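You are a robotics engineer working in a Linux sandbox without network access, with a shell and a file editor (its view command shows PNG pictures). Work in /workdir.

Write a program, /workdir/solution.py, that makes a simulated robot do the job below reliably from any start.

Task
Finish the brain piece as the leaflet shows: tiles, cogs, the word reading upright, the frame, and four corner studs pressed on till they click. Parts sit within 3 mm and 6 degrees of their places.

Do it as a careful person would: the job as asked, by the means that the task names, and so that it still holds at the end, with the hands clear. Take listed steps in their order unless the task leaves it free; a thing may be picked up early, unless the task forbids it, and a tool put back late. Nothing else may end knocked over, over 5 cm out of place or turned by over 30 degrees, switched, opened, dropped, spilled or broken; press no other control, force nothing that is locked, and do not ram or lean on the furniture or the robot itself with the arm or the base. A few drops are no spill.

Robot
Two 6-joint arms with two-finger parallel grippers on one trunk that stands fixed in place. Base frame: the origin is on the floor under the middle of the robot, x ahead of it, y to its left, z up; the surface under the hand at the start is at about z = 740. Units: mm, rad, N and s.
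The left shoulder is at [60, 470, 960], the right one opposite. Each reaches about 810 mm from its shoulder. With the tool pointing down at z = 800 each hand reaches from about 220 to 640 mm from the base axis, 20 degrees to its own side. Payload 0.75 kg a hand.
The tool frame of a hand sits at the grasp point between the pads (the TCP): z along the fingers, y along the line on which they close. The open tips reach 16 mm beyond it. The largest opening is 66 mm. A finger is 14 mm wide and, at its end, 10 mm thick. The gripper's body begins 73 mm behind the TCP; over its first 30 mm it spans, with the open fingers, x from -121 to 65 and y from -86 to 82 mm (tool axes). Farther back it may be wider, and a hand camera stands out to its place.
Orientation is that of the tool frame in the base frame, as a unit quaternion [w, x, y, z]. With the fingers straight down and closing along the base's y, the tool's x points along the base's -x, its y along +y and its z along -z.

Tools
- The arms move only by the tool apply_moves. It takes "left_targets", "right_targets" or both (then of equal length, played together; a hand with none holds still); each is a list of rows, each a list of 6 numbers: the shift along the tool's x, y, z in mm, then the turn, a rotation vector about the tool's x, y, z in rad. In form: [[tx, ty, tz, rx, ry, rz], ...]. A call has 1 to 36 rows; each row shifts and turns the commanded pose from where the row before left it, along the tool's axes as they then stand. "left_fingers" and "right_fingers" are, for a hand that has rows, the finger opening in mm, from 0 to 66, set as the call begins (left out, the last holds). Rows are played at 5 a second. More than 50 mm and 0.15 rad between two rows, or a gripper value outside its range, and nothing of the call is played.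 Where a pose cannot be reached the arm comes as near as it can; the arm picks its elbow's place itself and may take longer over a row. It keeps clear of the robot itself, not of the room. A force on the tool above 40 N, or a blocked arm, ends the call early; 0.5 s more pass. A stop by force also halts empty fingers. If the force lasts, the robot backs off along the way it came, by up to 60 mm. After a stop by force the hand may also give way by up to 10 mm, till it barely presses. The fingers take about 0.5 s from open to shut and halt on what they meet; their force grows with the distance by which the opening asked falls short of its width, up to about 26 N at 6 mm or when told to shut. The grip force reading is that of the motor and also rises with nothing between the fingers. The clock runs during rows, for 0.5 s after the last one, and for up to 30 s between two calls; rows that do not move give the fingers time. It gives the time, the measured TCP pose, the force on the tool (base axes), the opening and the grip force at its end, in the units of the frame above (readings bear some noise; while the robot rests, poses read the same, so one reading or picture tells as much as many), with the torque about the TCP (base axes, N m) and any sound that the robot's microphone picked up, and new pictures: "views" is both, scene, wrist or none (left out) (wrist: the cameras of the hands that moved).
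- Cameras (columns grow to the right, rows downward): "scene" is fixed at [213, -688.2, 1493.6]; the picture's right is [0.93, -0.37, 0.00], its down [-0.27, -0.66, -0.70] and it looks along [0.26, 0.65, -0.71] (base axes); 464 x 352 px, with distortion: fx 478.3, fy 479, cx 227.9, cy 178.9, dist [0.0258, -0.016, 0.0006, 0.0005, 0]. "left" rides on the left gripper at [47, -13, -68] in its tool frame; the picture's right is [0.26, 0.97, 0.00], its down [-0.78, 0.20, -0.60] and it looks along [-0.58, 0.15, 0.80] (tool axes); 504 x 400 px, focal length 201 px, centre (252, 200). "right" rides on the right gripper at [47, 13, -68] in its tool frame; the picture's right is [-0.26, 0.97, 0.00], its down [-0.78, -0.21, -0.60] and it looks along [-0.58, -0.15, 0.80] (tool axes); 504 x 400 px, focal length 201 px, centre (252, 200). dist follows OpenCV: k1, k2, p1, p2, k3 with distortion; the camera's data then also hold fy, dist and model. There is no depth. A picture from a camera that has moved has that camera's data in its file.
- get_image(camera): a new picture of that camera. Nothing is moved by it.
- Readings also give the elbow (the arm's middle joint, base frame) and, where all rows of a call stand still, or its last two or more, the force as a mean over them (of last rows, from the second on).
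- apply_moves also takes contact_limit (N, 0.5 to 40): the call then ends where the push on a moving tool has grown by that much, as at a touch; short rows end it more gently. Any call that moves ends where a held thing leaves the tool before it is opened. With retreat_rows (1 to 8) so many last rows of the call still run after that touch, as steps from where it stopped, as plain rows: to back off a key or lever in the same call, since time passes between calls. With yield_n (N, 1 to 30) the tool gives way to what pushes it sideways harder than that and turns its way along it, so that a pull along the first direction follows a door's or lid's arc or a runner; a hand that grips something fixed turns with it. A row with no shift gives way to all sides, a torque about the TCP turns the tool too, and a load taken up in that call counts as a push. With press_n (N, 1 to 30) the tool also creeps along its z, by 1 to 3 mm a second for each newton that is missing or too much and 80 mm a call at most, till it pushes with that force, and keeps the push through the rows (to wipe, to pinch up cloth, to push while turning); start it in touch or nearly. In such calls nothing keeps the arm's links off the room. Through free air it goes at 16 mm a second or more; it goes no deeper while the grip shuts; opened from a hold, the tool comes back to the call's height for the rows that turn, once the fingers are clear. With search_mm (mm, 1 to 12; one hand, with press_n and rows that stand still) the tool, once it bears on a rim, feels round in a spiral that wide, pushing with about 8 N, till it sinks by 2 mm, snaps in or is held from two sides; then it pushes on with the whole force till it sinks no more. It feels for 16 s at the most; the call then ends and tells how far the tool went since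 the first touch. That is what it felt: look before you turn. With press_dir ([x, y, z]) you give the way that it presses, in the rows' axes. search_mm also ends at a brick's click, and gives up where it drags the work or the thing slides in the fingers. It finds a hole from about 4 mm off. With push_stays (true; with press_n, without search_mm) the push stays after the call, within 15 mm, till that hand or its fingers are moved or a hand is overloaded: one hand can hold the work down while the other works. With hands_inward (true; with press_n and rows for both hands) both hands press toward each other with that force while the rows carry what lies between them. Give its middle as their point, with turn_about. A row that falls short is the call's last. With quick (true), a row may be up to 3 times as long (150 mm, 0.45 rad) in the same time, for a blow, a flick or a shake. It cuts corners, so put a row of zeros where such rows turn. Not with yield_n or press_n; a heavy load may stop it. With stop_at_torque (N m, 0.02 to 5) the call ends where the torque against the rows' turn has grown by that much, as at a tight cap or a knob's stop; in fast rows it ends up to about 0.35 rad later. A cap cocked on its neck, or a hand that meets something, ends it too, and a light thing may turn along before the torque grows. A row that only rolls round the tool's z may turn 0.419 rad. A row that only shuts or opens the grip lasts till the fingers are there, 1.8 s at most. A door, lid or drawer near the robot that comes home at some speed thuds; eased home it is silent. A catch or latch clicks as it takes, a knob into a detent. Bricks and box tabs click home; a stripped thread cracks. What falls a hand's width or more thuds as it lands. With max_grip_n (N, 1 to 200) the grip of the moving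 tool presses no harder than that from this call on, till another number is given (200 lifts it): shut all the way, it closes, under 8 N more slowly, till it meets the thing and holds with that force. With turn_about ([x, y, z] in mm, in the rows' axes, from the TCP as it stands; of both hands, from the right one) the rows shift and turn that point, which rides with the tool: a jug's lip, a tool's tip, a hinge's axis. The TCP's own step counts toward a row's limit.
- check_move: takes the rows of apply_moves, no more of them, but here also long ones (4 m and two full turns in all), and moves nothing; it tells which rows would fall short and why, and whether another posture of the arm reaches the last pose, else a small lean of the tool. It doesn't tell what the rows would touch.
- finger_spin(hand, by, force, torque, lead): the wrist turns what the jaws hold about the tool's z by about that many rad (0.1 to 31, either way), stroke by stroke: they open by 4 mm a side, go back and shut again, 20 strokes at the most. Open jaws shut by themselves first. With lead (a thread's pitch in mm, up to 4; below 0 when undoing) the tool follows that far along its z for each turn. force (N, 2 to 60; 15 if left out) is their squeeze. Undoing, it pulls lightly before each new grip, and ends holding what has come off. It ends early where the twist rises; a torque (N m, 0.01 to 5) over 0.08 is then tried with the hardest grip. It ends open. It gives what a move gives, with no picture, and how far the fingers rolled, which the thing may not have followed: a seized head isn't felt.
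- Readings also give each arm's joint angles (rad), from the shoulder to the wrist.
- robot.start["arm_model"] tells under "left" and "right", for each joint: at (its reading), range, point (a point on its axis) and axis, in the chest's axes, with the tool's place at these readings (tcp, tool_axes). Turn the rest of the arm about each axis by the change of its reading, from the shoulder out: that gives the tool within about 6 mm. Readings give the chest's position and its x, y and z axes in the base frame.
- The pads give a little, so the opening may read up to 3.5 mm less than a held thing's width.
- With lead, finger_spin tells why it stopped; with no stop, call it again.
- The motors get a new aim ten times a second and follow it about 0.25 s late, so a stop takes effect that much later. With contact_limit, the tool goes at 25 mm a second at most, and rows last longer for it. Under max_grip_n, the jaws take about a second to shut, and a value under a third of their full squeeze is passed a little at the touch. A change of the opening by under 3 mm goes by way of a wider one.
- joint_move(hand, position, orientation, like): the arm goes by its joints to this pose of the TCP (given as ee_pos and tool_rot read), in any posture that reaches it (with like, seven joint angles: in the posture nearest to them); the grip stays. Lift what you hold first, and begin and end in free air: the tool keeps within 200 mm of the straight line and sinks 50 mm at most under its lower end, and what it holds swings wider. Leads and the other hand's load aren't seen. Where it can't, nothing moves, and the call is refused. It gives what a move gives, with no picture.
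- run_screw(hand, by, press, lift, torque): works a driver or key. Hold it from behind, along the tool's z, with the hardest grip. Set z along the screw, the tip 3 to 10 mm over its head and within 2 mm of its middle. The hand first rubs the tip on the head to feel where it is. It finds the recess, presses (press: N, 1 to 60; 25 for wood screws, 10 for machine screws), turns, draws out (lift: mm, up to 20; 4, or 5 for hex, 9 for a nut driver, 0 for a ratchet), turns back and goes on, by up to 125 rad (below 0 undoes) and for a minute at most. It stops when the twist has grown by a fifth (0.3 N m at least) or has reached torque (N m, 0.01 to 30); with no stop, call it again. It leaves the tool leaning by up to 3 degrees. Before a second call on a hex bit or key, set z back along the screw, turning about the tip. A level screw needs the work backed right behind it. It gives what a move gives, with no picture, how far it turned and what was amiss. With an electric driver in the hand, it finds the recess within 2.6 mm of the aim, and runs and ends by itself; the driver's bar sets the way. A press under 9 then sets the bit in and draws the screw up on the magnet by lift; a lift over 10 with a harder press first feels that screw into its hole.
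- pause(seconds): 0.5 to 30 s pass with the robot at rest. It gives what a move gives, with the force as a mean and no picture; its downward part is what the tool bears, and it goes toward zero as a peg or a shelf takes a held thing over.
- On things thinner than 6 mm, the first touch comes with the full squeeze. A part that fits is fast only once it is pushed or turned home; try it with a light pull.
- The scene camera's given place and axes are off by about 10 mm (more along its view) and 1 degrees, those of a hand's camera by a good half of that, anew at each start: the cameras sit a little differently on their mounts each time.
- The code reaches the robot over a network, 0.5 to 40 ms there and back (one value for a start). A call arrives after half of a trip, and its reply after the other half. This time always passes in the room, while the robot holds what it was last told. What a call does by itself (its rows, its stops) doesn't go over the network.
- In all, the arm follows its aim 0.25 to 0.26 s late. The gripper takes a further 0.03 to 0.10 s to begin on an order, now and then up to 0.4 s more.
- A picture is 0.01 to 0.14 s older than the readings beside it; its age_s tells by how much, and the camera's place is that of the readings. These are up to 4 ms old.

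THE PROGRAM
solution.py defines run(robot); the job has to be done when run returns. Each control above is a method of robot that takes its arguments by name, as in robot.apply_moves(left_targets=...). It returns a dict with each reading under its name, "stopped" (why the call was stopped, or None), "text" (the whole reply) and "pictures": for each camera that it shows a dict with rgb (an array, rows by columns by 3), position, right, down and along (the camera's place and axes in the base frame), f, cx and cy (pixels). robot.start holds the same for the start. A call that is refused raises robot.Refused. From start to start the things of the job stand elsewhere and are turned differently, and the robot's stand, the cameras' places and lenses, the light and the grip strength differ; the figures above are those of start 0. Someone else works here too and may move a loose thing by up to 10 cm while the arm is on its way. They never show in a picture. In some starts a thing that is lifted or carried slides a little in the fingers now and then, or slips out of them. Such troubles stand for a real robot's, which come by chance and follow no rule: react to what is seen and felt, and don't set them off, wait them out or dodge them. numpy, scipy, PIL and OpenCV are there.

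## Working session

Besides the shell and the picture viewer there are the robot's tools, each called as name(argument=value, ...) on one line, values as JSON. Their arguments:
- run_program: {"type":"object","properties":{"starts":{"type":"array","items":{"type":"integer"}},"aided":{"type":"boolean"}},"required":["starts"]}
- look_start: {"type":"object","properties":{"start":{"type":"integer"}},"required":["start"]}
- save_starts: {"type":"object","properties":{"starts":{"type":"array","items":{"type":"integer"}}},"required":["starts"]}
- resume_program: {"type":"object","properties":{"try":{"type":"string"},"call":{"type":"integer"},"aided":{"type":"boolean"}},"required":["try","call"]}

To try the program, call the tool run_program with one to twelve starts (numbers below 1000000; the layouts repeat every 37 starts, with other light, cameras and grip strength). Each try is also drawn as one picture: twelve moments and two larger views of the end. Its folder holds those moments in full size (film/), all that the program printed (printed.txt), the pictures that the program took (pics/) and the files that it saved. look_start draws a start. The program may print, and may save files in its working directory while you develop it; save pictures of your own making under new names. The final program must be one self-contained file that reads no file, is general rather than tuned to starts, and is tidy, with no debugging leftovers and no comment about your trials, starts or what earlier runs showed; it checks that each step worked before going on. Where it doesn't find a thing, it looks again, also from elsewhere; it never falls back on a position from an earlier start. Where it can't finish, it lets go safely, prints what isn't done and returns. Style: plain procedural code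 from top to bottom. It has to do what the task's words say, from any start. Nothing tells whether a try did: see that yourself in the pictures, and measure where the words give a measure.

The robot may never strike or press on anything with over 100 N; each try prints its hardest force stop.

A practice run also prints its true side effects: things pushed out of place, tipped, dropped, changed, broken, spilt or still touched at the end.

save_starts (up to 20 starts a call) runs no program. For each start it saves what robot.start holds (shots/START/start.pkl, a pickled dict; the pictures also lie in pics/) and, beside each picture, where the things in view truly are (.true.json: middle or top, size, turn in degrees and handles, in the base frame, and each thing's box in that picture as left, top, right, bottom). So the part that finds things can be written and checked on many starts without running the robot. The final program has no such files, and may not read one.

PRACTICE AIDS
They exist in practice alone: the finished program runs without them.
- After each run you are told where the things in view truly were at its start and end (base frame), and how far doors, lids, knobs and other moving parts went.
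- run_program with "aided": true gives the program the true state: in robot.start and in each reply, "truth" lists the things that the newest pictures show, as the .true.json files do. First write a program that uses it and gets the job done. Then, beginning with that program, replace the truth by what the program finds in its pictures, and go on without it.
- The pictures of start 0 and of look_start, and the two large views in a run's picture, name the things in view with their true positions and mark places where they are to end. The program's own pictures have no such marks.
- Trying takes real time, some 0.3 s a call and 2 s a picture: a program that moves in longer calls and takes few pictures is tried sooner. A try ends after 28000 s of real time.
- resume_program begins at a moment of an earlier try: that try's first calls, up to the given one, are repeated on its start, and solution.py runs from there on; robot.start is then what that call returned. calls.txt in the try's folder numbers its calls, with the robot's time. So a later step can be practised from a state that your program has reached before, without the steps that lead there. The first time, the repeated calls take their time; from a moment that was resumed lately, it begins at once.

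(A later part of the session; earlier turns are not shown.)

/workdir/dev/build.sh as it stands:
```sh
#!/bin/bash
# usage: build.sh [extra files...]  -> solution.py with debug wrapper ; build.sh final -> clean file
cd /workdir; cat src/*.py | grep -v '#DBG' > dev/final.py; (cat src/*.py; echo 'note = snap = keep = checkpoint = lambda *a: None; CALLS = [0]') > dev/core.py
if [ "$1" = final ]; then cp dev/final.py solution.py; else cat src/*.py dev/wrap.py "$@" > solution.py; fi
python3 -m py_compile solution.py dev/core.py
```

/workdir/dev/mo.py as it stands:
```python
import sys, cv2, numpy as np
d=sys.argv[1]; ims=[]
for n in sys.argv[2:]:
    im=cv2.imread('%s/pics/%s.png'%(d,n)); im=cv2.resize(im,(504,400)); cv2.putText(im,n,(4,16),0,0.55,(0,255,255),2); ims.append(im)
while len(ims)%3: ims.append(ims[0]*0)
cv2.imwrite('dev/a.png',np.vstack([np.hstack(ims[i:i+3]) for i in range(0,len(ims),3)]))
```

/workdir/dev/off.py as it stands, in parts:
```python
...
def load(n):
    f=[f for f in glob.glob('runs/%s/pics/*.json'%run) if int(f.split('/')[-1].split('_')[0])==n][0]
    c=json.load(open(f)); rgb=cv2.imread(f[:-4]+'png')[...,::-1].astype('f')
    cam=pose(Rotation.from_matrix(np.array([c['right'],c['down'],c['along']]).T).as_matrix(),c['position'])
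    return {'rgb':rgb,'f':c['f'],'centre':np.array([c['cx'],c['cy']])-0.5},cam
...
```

```bash
cd /workdir && sed -n 2025,2145p solution.py; sed -n 2225,2279p solution.py
```

```text
    return panel


def hover(job, hold, place, toward):
    """Brings the held part over its place and measures the panel from there; False if that fails."""
    hand, kind = hold["hand"], hold["kind"]
    for _ in range(3):
        goal = nearest_turn(kind, job["panel"] @ place, toward)
        if not (holding(job, hand) and in_reach(hand, goal @ inverse(hold["pose"]))):
            return False
        tool = raised(goal, kind["entry"] + 26) @ inverse(hold["pose"])
        view = travel(job, hand, tool, load_of(hold), 20, look=True)
        if not (holding(job, hand) and measure_held(job, hold, view)):
            return False
        hold["panel"] = measure_panel(job, [view], hold)
        if hold["panel"] is None:
            hold["panel"] = peek(job, hold, tool)
        if hold["panel"] is None:
            return False
        off = inverse(goal_of(job, hold, place)) @ held_pose(job, hold)
        if np.linalg.norm(off[:2, 3]) < 5 and tilt_of(off) < 1.3 * DEG and abs(yaw_of(off)) < 6 * DEG:
            break
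    return np.linalg.norm(off[:2, 3]) < 15


def look_closely(job, hold):
    """Measures the held part and the panel once more; either may have slid at the touch."""
    view = send(job, hold["hand"], [], look=True)
    measure_held(job, hold, view)
    others = built(job)[1:] + [(held_pose(job, hold), hold["kind"])]
    fit = track_panel(job, view, hold["panel"], 1.5, (7, 5, 4, 3, 2, 2), others)
    if fit["match"] > 0.7 and fit["count"] > 24:
        hold["panel"] = fit["pose"]
        shift_panel(job, fit["pose"])


def sink(job, hold, place, height, enough):
    """Lowers the held part to a height above its seat, feeling for the way till it is low enough.

    Returns how high it stays. It is steered to the goal down to its entry, and guided by its seat below that.
    """
    hand, kind = hold["hand"], hold["kind"]
    for search in SEARCH + [None]:
        frame, goal = held_pose(job, hold), goal_of(job, hold, place)
        target = height - min(lift_of(kind, frame, goal) - (inverse(goal) @ frame)[2, 3], 2)
        lower(job, hand, hold["pose"], raised(goal, target), 3.5, kind["entry"] - target)
        look_closely(job, hold)
        frame, goal = held_pose(job, hold), goal_of(job, hold, place)
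        left = lift_of(kind, frame, goal)
        if left < enough or not search or not holding(job, hand) or tilt_of(inverse(goal) @ frame) > 6 * DEG:
            return left
        feel(job, hand, hold["pose"], goal, *search)


def grip_higher(job, hold):
    """Takes a stud that stands on its post a little higher up, so that the fingertips keep off the frame."""
    hand, frame = hold["hand"], held_pose(job, hold)
    bear(job, hand, np.zeros(6))
    tool = raised(tool_now(job, hand), 3)
    send(job, hand, [], opening=30)
    move(job, hand, [raised(tool, 12)], stride=8)
    lower(job, hand, np.eye(4), tool, 3.5)
    bear(job, hand, np.zeros(6))
    send(job, hand, [], opening=0)
    hold["pose"] = inverse(tool_now(job, hand)) @ frame


def press_home(job, hold, forces):
    """Presses the held stud straight down, harder and harder till it clicks."""
    hand = hold["hand"]
    for force in forces:
        if job["clicked"] or job["reply"]["stopped"]:
            break
        bear(job, hand, torques_for(job, hand, hold["pose"][:3, 3], force), (0.4, 0.7, 1, 1))


def insert(job, hold, place, toward):
    """Guides the held part into its place; True once it is in far enough to be let go."""
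    hand, kind, entry = hold["hand"], hold["kind"], hold["kind"]["entry"]
    caught = max(entry - 2.4, 4.6)
    for attempt in range(3):
        if not hover(job, hold, place, toward):
            return False
        left = sink(job, hold, place, entry - 4.5, caught)
        if left < caught and entry > 10:
            left = sink(job, hold, place, 0, SEATED)
        if left < caught and kind["name"] == "stud":
            press_home(job, hold, (6, 10, 14))
            if not job["clicked"]:
                grip_higher(job, hold)
                press_home(job, hold, (6, 12, 19))
        if job["clicked"] or (left < caught and (left < SEATED + 1 or attempt or "bar" not in kind["name"])):
            return True
        if not holding(job, hand):
            return False
        bear(job, hand, np.zeros(6))
        move(job, hand, [raised(tool_now(job, hand), entry + 15 - left)], stride=8)
    return False


def measure_seat(job, thing, goal, views):
    """Measures a part on the panel, in views that are placed by the panel itself; True if it is seated."""
    kind = thing["kind"]
    for view in views:
        fit = track_panel(job, view, job["panel"], 2, (5, 4, 3, 2, 2), built(job)[1:] + [(goal, kind)])
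        if fit["match"] > 0.55:
            view["correction"] = job["panel"] @ inverse(fit["pose"])
    sights = [sight_of(job, view, built(job)) for view in views]
    snug, slack = held_to([0.7, 0.7, 0.4, 0.3 * DEG, 0.3 * DEG, 3 * DEG]), held_to([2, 2, 3, 4 * DEG, 4 * DEG, 6 * DEG])
    starts = [(goal, snug), (thing["pose"], slack)] + [(raised(goal, height), slack) for height in (0, 4, 8)]
    fits = [fit_shape(kind, start @ turn, sights, start @ turn, stiffness, (5, 4, 3, 2, 2))
            for (start, stiffness), turn in product(starts, tooth_turns(kind))]
    offs = [inverse(nearest_turn(kind, goal, fit["pose"])) @ fit["pose"] for fit in fits]
    seated = [lift_of(kind, off, np.eye(4)) < SEATED and np.linalg.norm(off[:2, 3]) < 2.5 for off in offs]
    best = np.argmax([worth(kind, fit, sights) + 0.04 * good for fit, good in zip(fits, seated)])
    match = fits[best]["match"] * (print_match(kind, fits[best]["pose"], sights) > 0.45)
    thing.update(pose=fits[best]["pose"], measured=match > (0.45 if seated[best] else 0.65))
    askew = kind["round"] and abs(yaw_of(offs[best])) > 4 * DEG and job["setbacks"] < 4
    return seated[best] and match > 0.55 and not askew




def do_step(job, name, place):
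    """Fetches a part of this kind and seats it in its place; False if that fails again and again."""
    thing = None
    job.update(setbacks=0, missed=[], clicked=False)
    for _ in range(MOST_ROUNDS):
        thing = thing or take_from_list(job, name, job["panel"] @ place)
        if not thing:
            look_again(job)
            continue
        spotted = dict(thing)
        plan = (thing.pop("measured", False) or inspect(job, thing)) and plan_move(job, thing, place)
        hold, seated = plan and pick(job, thing, plan), False
        if not plan:
            job["missed"].append(spotted)
            thing, job["loose"] = None, []
        elif hold and not plan["final"]:
            thing = hand_over(job, hold, plan) if "onward" in plan else set_down(job, hold, plan["put"])
            continue
        elif hold and insert(job, hold, plan["place"], plan["put"] @ hold["pose"]):
            thing = {"kind": hold["kind"], "pose": held_pose(job, hold)}
            if "bar" in name or "cog" in name:
                bear(job, hold["hand"], np.zeros(6))
            let_go(job, hold["hand"], plan["width"] + (14 if name == "stud" else 5))
            seated = check_seat(job, thing, place)
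        elif hold:
            thing = put_aside(job, hold)
            if hold["panel"] is None:
                thing, job["loose"] = None, []
        if job["clicked"] if name == "stud" else seated:
            job["placed"].append({"kind": job["kinds"][name], "pose": job["panel"] @ place})
            return True
        job["setbacks"] += 1
    return False


def run(robot):
    job = start_job(robot)
    ready = False
    while not ready and job["surveys"] < 4:
        ready = first_look(job)
        job["surveys"] += not ready
    if ready:
        for name, place in STEPS:
            if not do_step(job, name, place):
                break
            if name == "word":
                make_room(job)
        for hand in HANDS:
            park(job, hand)
        for hand in HANDS:
            move(job, hand, [read_pose(robot.start, hand)])
    for name, _ in STEPS[len(job["placed"]):]:
        print("Not done:", name)
```

```bash
cd /workdir && dev/build.sh && cmp dev/final.py dev/final_v4.py && echo debug build of v4 ready
```

```text
debug build of v4 ready
```

run_program(starts=[3025,3033])

```text
start 3025: the program ran to its end; ended at 1043 s after 662 calls; force stops 0; side effects: none; picture: runs/046_start3025/film.png
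truly, at the start (base frame, mm): mounted brain panel middle [452.0, 50.0, 764.0], turned -90.0 degrees; teal flower tile middle [637.0, 303.0, 754.0], turned -46.0 degrees; red flower tile middle [303.0, 47.0, 748.0], turned 158.0 degrees; large cog middle [615.0, 223.0, 750.0], turned 176.0 degrees; small cog middle [358.0, -168.0, 750.0], turned -175.0 degrees; word block middle [593.0, 118.0, 753.0], turned 80.0 degrees; teal frame bar middle [455.0, 260.0, 755.0], turned 169.0 degrees; red frame bar middle [398.0, -243.0, 755.0], turned -176.0 degrees; teal frame bar middle [404.0, 491.0, 749.0], turned -4.0 degrees; red frame bar middle [615.0, -195.0, 755.0], turned -90.0 degrees; corner stud middle [474.0, 386.0, 754.0], turned 4.0 degrees; corner stud middle [301.0, 215.0, 748.0], turned 80.0 degrees; corner stud middle [573.0, -166.0, 754.0], turned 157.0 degrees; corner stud middle [541.0, -112.0, 754.0], turned 98.0 degrees; gray project board middle [492.0, 50.0, 743.0], turned -90.0 degrees
truly, at the end (base frame, mm): mounted brain panel middle [458.0, 49.0, 764.0], turned -89.0 degrees; teal flower tile middle [501.0, 13.0, 761.0], turned -88.0 degrees; red flower tile middle [435.0, 8.0, 761.0], turned 91.0 degrees; large cog middle [409.0, 95.0, 765.0], turned -166.0 degrees; small cog middle [452.0, 104.0, 765.0], turned 71.0 degrees; word block middle [400.0, 26.0, 758.0], turned -89.0 degrees; teal frame bar middle [455.0, 137.0, 765.0], turned 2.0 degrees; red frame bar middle [369.0, 46.0, 765.0], turned -89.0 degrees; teal frame bar middle [460.0, -39.0, 765.0], turned -179.0 degrees; red frame bar middle [546.0, 52.0, 765.0], turned -89.0 degrees; corner stud middle [548.0, -37.0, 782.0], turned 96.0 degrees; corner stud middle [367.0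, 135.0, 782.0], turned 98.0 degrees; corner stud middle [372.0, -41.0, 782.0], turned 172.0 degrees; corner stud middle [543.0, 139.0, 782.0], turned 159.0 degrees; gray project board middle [492.0, 50.0, 743.0], turned -90.0 degrees
The left arm was stopped: stopped in row 10 (left hand): the held thing left the tool; the commanded pose is now the measured one

start 3033: the program ran to its end; ended at 904 s after 565 calls; force stops 1, the hardest at 40 N; side effects: none; picture: runs/046_start3033/film.png
truly, at the start (base frame, mm): mounted brain panel middle [402.0, 0.0, 764.0], turned -90.0 degrees; teal flower tile middle [535.0, 177.0, 754.0], turned 162.0 degrees; red flower tile middle [396.0, -288.0, 754.0], turned 178.0 degrees; large cog middle [287.0, 173.0, 750.0], turned -108.0 degrees; small cog middle [417.0, 131.0, 750.0], turned -100.0 degrees; word block middle [548.0, 63.0, 753.0], turned -74.0 degrees; teal frame bar middle [603.0, 260.0, 755.0], turned -170.0 degrees; red frame bar middle [507.0, -245.0, 755.0], turned -90.0 degrees; teal frame bar middle [357.0, 404.0, 754.0], turned 132.0 degrees; red frame bar middle [549.0, -258.0, 755.0], turned -87.0 degrees; corner stud middle [316.0, -142.0, 754.0], turned -138.0 degrees; corner stud middle [475.0, 244.0, 754.0], turned -100.0 degrees; corner stud middle [672.0, -253.0, 748.0], turned -39.0 degrees; corner stud middle [363.0, -178.0, 754.0], turned -77.0 degrees; gray project board middle [442.0, 0.0, 743.0], turned -90.0 degrees
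truly, at the end (base frame, mm): mounted brain panel middle [404.0, 1.0, 764.0], turned -89.0 degrees; teal flower tile middle [447.0, -35.0, 761.0], turned 91.0 degrees; red flower tile middle [381.0, -40.0, 761.0], turned -89.0 degrees; large cog middle [357.0, 47.0, 765.0], turned -90.0 degrees; small cog middle [400.0, 56.0, 765.0], turned -90.0 degrees; word block middle [347.0, -21.0, 758.0], turned -89.0 degrees; teal frame bar middle [403.0, 90.0, 765.0], turned 1.0 degrees; red frame bar middle [316.0, 1.0, 765.0], turned -89.0 degrees; teal frame bar middle [405.0, -86.0, 765.0], turned 1.0 degrees; red frame bar middle [492.0, 3.0, 765.0], turned -90.0 degrees; corner stud middle [491.0, 90.0, 782.0], turned -121.0 degrees; corner stud middle [315.0, 88.0, 782.0], turned -128.0 degrees; corner stud middle [493.0, -86.0, 782.0], turned -112.0 degrees; corner stud middle [317.0, -88.0, 782.0], turned -80.0 degrees; gray project board middle [442.0, 0.0, 743.0], turned -90.0 degrees
The left arm was stopped: stopped in row 7 (left hand): the force on the tool passed its limit at 40 N (the readings are from after the stop); the commanded pose is now the measured one
The right arm was stopped: stopped in row 6 (right hand): the held thing left the tool; the commanded pose is now the measured one
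```

```bash
cd /workdir && cp dev/final_v4.py solution.py; python3 - <<'E'
import pickle, glob, numpy as np
np.set_printoptions(suppress=True, linewidth=220, precision=1)
for d in sorted(glob.glob('runs/046_start*')):
    L=[]
    with open(d+'/log.pkl','rb') as f:
        while True:
            try: L.append(pickle.load(f))
            except EOFError: break
    for i,(n,a,r) in enumerate(L):
        if r.get('stopped'):
            h='left' if 'left' in r['stopped'] else 'right'
            print(d,i+1,r['stopped'][:90])
            for j in range(i-4,i+3):
                n2,a2,r2=L[j]
                print('   ',j+1,n2,len(a2.get(h+'_targets',[])),a2.get(h+'_fingers'),np.array(r2[h+'_ee_pos']),np.array(r2[h+'_force']),r2[h+'_width'],np.round(r2[h+'_joint angles'],2).tolist())
E
```

```text
runs/046_start3025 471 stopped in row 10 (left hand): the held thing left the tool; the commanded pose is now the
    467 apply_moves 1 None [375.5 120.4 796. ] [-19.2  20.3   3.1] 13.9 [0.84, 0.98, 0.0, 0.94, 0.0, 1.7, 0.12]
    468 apply_moves 1 None [375.2 120.4 792.1] [-17.3  19.3   4.4] 13.9 [0.84, 0.99, 0.0, 0.94, 0.0, 1.7, 0.13]
    469 apply_moves 1 None [375.3 120.3 792. ] [ 1.9 -2.8  7.1] 13.9 [0.84, 0.99, 0.0, 0.94, 0.0, 1.7, 0.13]
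    470 apply_moves 2 None [375.4 120.4 791.8] [ 1.1 -2.2  7.8] 13.9 [0.84, 0.99, 0.0, 0.94, 0.0, 1.7, 0.13]
    471 apply_moves 12 None [376.8 119.6 790. ] [ 1.9 -1.   0.6] 0.0 [0.84, 0.99, 0.0, 0.94, 0.0, 1.68, 0.13]
    472 apply_moves 1 None [377.5 119.3 789.4] [ 8.  -6.7  1.1] 0.0 [0.84, 0.99, 0.0, 0.94, -0.0, 1.68, 0.13]
    473 apply_moves 1 None [377.7 119.1 789.5] [-16.9  18.9   3.2] 0.0 [0.84, 0.99, 0.0, 0.94, -0.0, 1.68, 0.13]
runs/046_start3033 261 stopped in row 7 (left hand): the force on the tool passed its limit at 40 N (the readings
    257 apply_moves 1 None [398.4 353.8 769.8] [ 0.5 -1.5  0. ] 33.7 [0.39, 0.6, 0.0, 1.79, -0.12, 1.1, 2.76]
    258 apply_moves 2 0.0 [398.5 354.1 769.6] [ 0.9 -1.3  0.3] 22.8 [0.39, 0.6, 0.0, 1.79, -0.12, 1.1, 2.76]
    259 apply_moves 6 None [399.7 354.3 807.2] [ -1.8   0.  -10.3] 22.8 [0.39, 0.51, 0.0, 1.78, -0.12, 1.19, 2.75]
    260 apply_moves 29 None [330.1 -89.4 827.1] [-4.3 10.6  2.9] 22.8 [1.24, 1.05, 0.0, 0.68, -0.38, 1.27, 1.32]
    261 apply_moves 11 None [329.5 -90.3 846.8] [-0.2 -1.2  0.7] 22.8 [1.24, 1.02, 0.0, 0.67, -0.41, 1.3, 1.32]
    262 apply_moves 8 None [331.5 -92.4 846.1] [ 1.8 -7.4  4.5] 22.8 [1.25, 1.0, 0.0, 0.74, -0.44, 1.22, 1.36]
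    263 apply_moves 1 None [331.5 -92.6 842.6] [ 0.1 -2.4  4.3] 22.8 [1.25, 1.0, 0.0, 0.74, -0.43, 1.22, 1.36]
runs/046_start3033 309 stopped in row 6 (right hand): the held thing left the tool; the commanded pose is now the
    305 apply_moves 0 None [313.6 396.4 998.3] [-1.9  0.4 -0.2] 29.0 [0.26, -0.3, 0.0, 2.1, 0.03, 1.33, 0.24]
    306 apply_moves 0 None [313.6 396.5 998.3] [-1.2  0.2 -0.5] 29.0 [0.26, -0.3, 0.0, 2.1, 0.03, 1.33, 0.24]
    307 apply_moves 0 None [313.6 396.4 998.3] [-1.4  1.1 -0.4] 29.0 [0.26, -0.3, 0.0, 2.1, 0.03, 1.33, 0.24]
    308 apply_moves 0 None [313.6 396.4 998.3] [-1.2  0.3 -0.3] 29.0 [0.26, -0.3, 0.0, 2.1, 0.03, 1.33, 0.24]
    309 apply_moves 0 None [313.6 396.4 998.3] [-1.5  1.   0.1] 29.0 [0.26, -0.3, 0.0, 2.1, 0.03, 1.33, 0.24]
    310 apply_moves 0 None [313.6 396.4 998.4] [-0.3  0.6 -0.2] 29.0 [0.26, -0.3, 0.0, 2.1, 0.03, 1.33, 0.24]
    311 apply_moves 0 None [313.6 396.4 998.4] [-0.3  0.5  0.2] 29.0 [0.26, -0.3, 0.0, 2.1, 0.03, 1.33, 0.24]
```

```bash
cd /workdir && python3 - <<'E'
import pickle, glob, numpy as np
np.set_printoptions(suppress=True, linewidth=220, precision=3)
d='runs/046_start3033'
L=[]
with open(d+'/log.pkl','rb') as f:
    while True:
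        try: L.append(pickle.load(f))
        except EOFError: break
for j in (259,260,261):
    n,a,r=L[j]; print(j+1, r['time']); print(np.array(a['left_targets'])[-12:]); print(r['text'][:900]); print()
E
grep -E "^2(5[89]|6[0-4])\|" runs/046_start3033/notes.txt | cut -c1-220; sed -n 1699,1742p solution.py; ls runs/046_start3033/pics | grep -E "^2(59|6[0-3]).*png"; python3 dev/mo.py runs/046_start3033 260_left 261_left 262_left
```

```text
260 424.6
[[ 14.641 -17.189  -6.688   0.05   -0.002   0.111]
 [ 12.561 -19.004  -5.816   0.051  -0.002   0.111]
 [ 10.593 -20.491  -4.847   0.051   0.      0.111]
 [  7.998 -19.84   -3.7     0.042  -0.      0.111]
 [  3.159 -13.81   -1.59    0.031  -0.      0.067]
 [  1.294  -6.654  -0.677   0.016  -0.001   0.033]
 [  0.384  -2.181  -0.206   0.005  -0.      0.011]
 [  6.461   1.397  14.592  -0.003   0.      0.002]
 [  2.412   0.243   5.505  -0.      0.     -0.   ]
 [  0.812   0.095   1.831  -0.      0.     -0.   ]
 [  0.      0.      0.     -0.      0.     -0.   ]
 [  0.      0.      0.     -0.      0.     -0.   ]]
time: 424.6
left_ee_pos: [330.1, -89.4, 827.1]
left_tool_rot: [0.198, 0.002, 0.98, -0.014]
left_force: [-4.3, 10.6, 2.9]
left_mean force: [-2.83, 8.85, 3.34]
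left_moment: [0.14, -0.04, -0.02]
left_width: 22.8
left_grasp_force: 28.6
left_joint angles: [1.236, 1.049, 0.0, 0.677, -0.38, 1.269, 1.318]
left_elbow: [155.7, 193.1, 1055.6]
right_ee_pos: [313.5, -404.0, 990.5]
right_tool_rot: [0.008, 0.033, 0.999, -0.007]
right_force: [-0.2, 0.4, -0.8]
right_mean force: [-0.38, -0.12, -0.48]
right_moment: [-0.01, -0.01, -0.01]
right_width: 66.0
right_grasp_force: 0.1
right_joint angles: [0.269, -0.297, 0.0, 2.117, -0.019, 1.312, 0.339]
right_elbow: [29.9, -478.5, 1265.3]
left joints allow a turn about the tool's z of: [4.363, -1.745]
chest position: [-0.0, 0.0, 960.0]
chest axes: [[1.0, 0.0, 0.0], [0.0, 1.0, 0.0], [0.0, 0.0, 1.0]]

261 426.9
[[-13.161  -4.269 -28.8     0.031  -0.01   -0.015]
 [ -1.269  -0.036  -3.046   0.      0.      0.   ]
 [ -0.421  -0.008  -1.016   0.      0.      0.   ]
 [ -2.477  -1.975  -5.968   0.008  -0.03    0.005]
 [ -2.446  -1.042  -4.11    0.004  -0.015   0.001]
 [ -0.833  -0.35   -1.366   0.001  -0.005   0.   ]
 [ 18.667   6.886  34.357  -0.038   0.015   0.017]
 [  2.652   0.237   5.399  -0.      0.     -0.   ]
 [  0.891   0.093   1.796  -0.      0.     -0.   ]
 [  0.      0.     -0.     -0.      0.      0.   ]
 [  0.      0.      0.     -0.      0.      0.   ]]
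time: 426.9
left_ee_pos: [329.5, -90.3, 846.8]
left_tool_rot: [0.211, 0.004, 0.977, -0.016]
left_force: [-0.2, -1.2, 0.7]
left_moment: [0.12, -0.03, 0.07]
left_width: 22.8
left_grasp_force: 28.7
left_joint angles: [1.244, 1.023, 0.0, 0.67, -0.407, 1.295, 1.318]
left_elbow: [153.0, 197.8, 1062.6]
right_ee_pos: [313.5, -404.0, 990.5]
right_tool_rot: [0.008, 0.033, 0.999, -0.007]
right_force: [1.0, 0.3, -0.3]
right_moment: [-0.02, -0.03, -0.01]
right_width: 66.0
right_grasp_force: 0.0
right_joint angles: [0.269, -0.297, 0.0, 2.117, -0.019, 1.312, 0.339]
right_elbow: [29.9, -478.5, 1265.3]
left joints allow a turn about the tool's z of: [4.363, -1.745]
chest position: [-0.0, 0.0, 960.0]
chest axes: [[1.0, 0.0, 0.0], [0.0, 1.0, 0.0], [0.0, 0.0, 1.0]]
stops so far: 1, the hardest at 40 N
stopped in row 7 (left hand): the force on the tool passed its limit at 40 N (the readings are from after t

262 429.2
[[-16.67   -7.404 -30.733   0.049  -0.031  -0.021]
 [ -1.578  -0.648  -1.622   0.004  -0.007  -0.   ]
 [ -0.529  -0.217  -0.539   0.001  -0.002  -0.   ]
 [ 18.667   6.886  34.357  -0.038   0.015   0.017]
 [  2.652   0.237   5.399  -0.      0.     -0.   ]
 [  0.891   0.093   1.796  -0.      0.     -0.   ]
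 [  0.     -0.      0.     -0.      0.      0.   ]
 [  0.      0.      0.     -0.      0.      0.   ]]
time: 429.2
left_ee_pos: [331.5, -92.4, 846.1]
left_tool_rot: [0.225, -0.001, 0.974, -0.032]
left_force: [1.8, -7.4, 4.5]
left_mean force: [2.41, -6.9, 5.87]
left_moment: [0.41, 0.23, 0.19]
left_width: 22.8
left_grasp_force: 29.3
left_joint angles: [1.248, 0.995, 0.0, 0.738, -0.435, 1.223, 1.361]
left_elbow: [152.9, 199.1, 1075.3]
right_ee_pos: [313.5, -404.0, 990.5]
right_tool_rot: [0.008, 0.033, 0.999, -0.007]
right_force: [-0.2, -0.1, -0.4]
right_mean force: [-0.05, -0.25, 0.04]
right_moment: [-0.01, -0.01, 0.02]
right_width: 66.0
right_grasp_force: 0.1
right_joint angles: [0.269, -0.297, 0.0, 2.117, -0.019, 1.312, 0.339]
right_elbow: [29.9, -478.5, 1265.3]
left joints allow a turn about the tool's z of: [4.363, -1.571]
chest position: [-0.0, 0.0, 960.0]
chest axes: [[1.0, 0.0, 0.0], [0.0, 1.0, 0.0], [0.0, 0.0, 1.0]]
stops so far: 1, the hardest at 40 N

258|416|558   closed w 22.8 of 24.0 [-0.58 -0.02 -0.19] 28.9
259|418|562   held 0.85 n 131 w 22.8 l 0.50 [-0.56 -0.56  1.1 ] [-0.45 -0.5  -0.89]
259|418|562   travel left 0 [335.03 -85.81 831.91]
260|425|570   held 0.77 n 138 w 22.8 l 0.50 [-0.23  2.49 -0.5 ] [1.88 0.39 1.74]
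260|425|571   panel 0.95 n 102 whole 0.82 [-0.93 -0.9   0.72] [ 0.   -0.19  0.01] [397.66   1.2 ]
260|425|571   travel left 0 [333.99 -86.73 831.5 ]
261|427|574 STOPPED stopped in row 7 (left hand): the force on the tool passed its limit at 40 N (the readings are from after the stop); the commanded pose is now the measured one
261|427|574   travel left 0 [333.99 -86.73 831.5 ]
262|429|578 ASTRAY left [  0.52  39.23 -38.89  -3.22  20.29  16.21]
262|429|578   held 0.75 n 137 w 22.8 l 0.50 [-0.21 -0.13  0.22] [-0.06 -0.03 -0.21]
262|429|578   panel 0.96 n 93 whole 0.83 [0.48 0.48 0.61] [-0.16 -0.1   0.05] [397.81   1.58]
262|429|578     lower 44.2 push -0.8 [-0.52  0.75] -0.11 [ 0.37  2.12  1.71  0.12 -0.49  0.  ] tilt 1.2
263|430|579     lower 40.4 push -0.4 [-0.97  0.99] 0.27 [ 0.39  2.35  1.39 -0.06 -0.46 -0.  ] tilt 0.9
264|431|579     lower 34.9 push -1.2 [-0.4   0.66] 0.05 [-0.58  1.82 -1.88 -0.11  0.46 -0.07] tilt 0.5
def raised(frame, height):
    return shift(0, 0, height) @ frame


def straightened(tool, part):
    """A tool pose with part of its lean taken out."""
    return pose(cv2.Rodrigues(part * np.cross(UP, tool[:3, 2]))[0] @ tool[:3, :3], tool[:3, 3])


def route_to(job, hand, tool, load, drop):
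    """The stops of the shortest of a few routes to a pose that is clear; the load lists points that ride along."""
    points = np.vstack([hand_points(66.0, 0), *load])
    heights, start, routes = height_maps(job)["wide"], tool_now(job, hand), []
    for part, higher, back in product((0, 0.5), (0, 40, 90), (0, 60, 120, 200)):
        stops = [raised(end, max(CARRY_Z + higher - carry(end, points)[:, 2].min(), least))
                 for end, least in ((straightened(start, part), 0), (tool, drop))]
        stops[1:1] = [shift(-back, 0, 0) @ stop for stop in stops if back]
        steps = np.array([step for ends in zip(stops, stops[1:]) for step in glide(hand, *ends, 15)])
        swept = carry_all(steps, points)
        brushing = np.maximum(look_up(heights, swept) + 6 - swept[..., 2], 0).max(1).sum()
        beyond = (~within_limits(hand, np.vstack([stops[:1], steps]), MOST_REACH)).sum()
        routes.append((5 * brushing + 100 * beyond + 120 * part + higher + back, stops))
        if routes[-1][0] < 20:
            break
    stops = min(routes, key=lambda route: route[0])[1]
    return [stop for stop in stops if min(abs(stop - end).max() for end in (start, tool)) > 3] + [tool]


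def travel(job, hand, tool, load=(), drop=0, **options):
    """Moves to a pose by a clear route.

    Near full stretch the joints' friction reads as a force that can stop the arm; it then sets out anew.
    """
    park(job, HANDS[1 - HANDS.index(hand)])
    job[hand]["parked"] = False
    for _ in range(4):
        if job[hand]["astray"]:
            reset_aim(job, hand)
        view = move(job, hand, route_to(job, hand, tool, load, drop), **options)
        if "force" not in str(job["reply"]["stopped"]) or wrist_reach(hand, tool_now(job, hand)) < EASY_REACH:
            break
    return view

[ WARN:0@0.017] global loadsave.cpp:275 findDecoder imread_('runs/046_start3033/pics/260_left.png'): can't open/read file: check file path/integrity
Traceback (most recent call last):
  File "/workdir/dev/mo.py", line 4, in <module>
    im=cv2.imread('%s/pics/%s.png'%(d,n)); im=cv2.resize(im,(504,400)); cv2.putText(im,n,(4,16),0,0.55,(0,255,255),2); ims.append(im)
                                              ~~~~~~~~~~^^^^^^^^^^^^^^
cv2.error: OpenCV(4.12.0) /io/opencv/modules/imgproc/src/resize.cpp:4208: error: (-215:Assertion failed) !ssize.empty() in function 'resize'
```

View /workdir/dev/a.png

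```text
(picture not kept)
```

```bash
cd /workdir && cmp solution.py dev/final_v4.py && cmp solution.py runs/045_start3025/solution.py && echo "final in place"
```

```text
final in place
```

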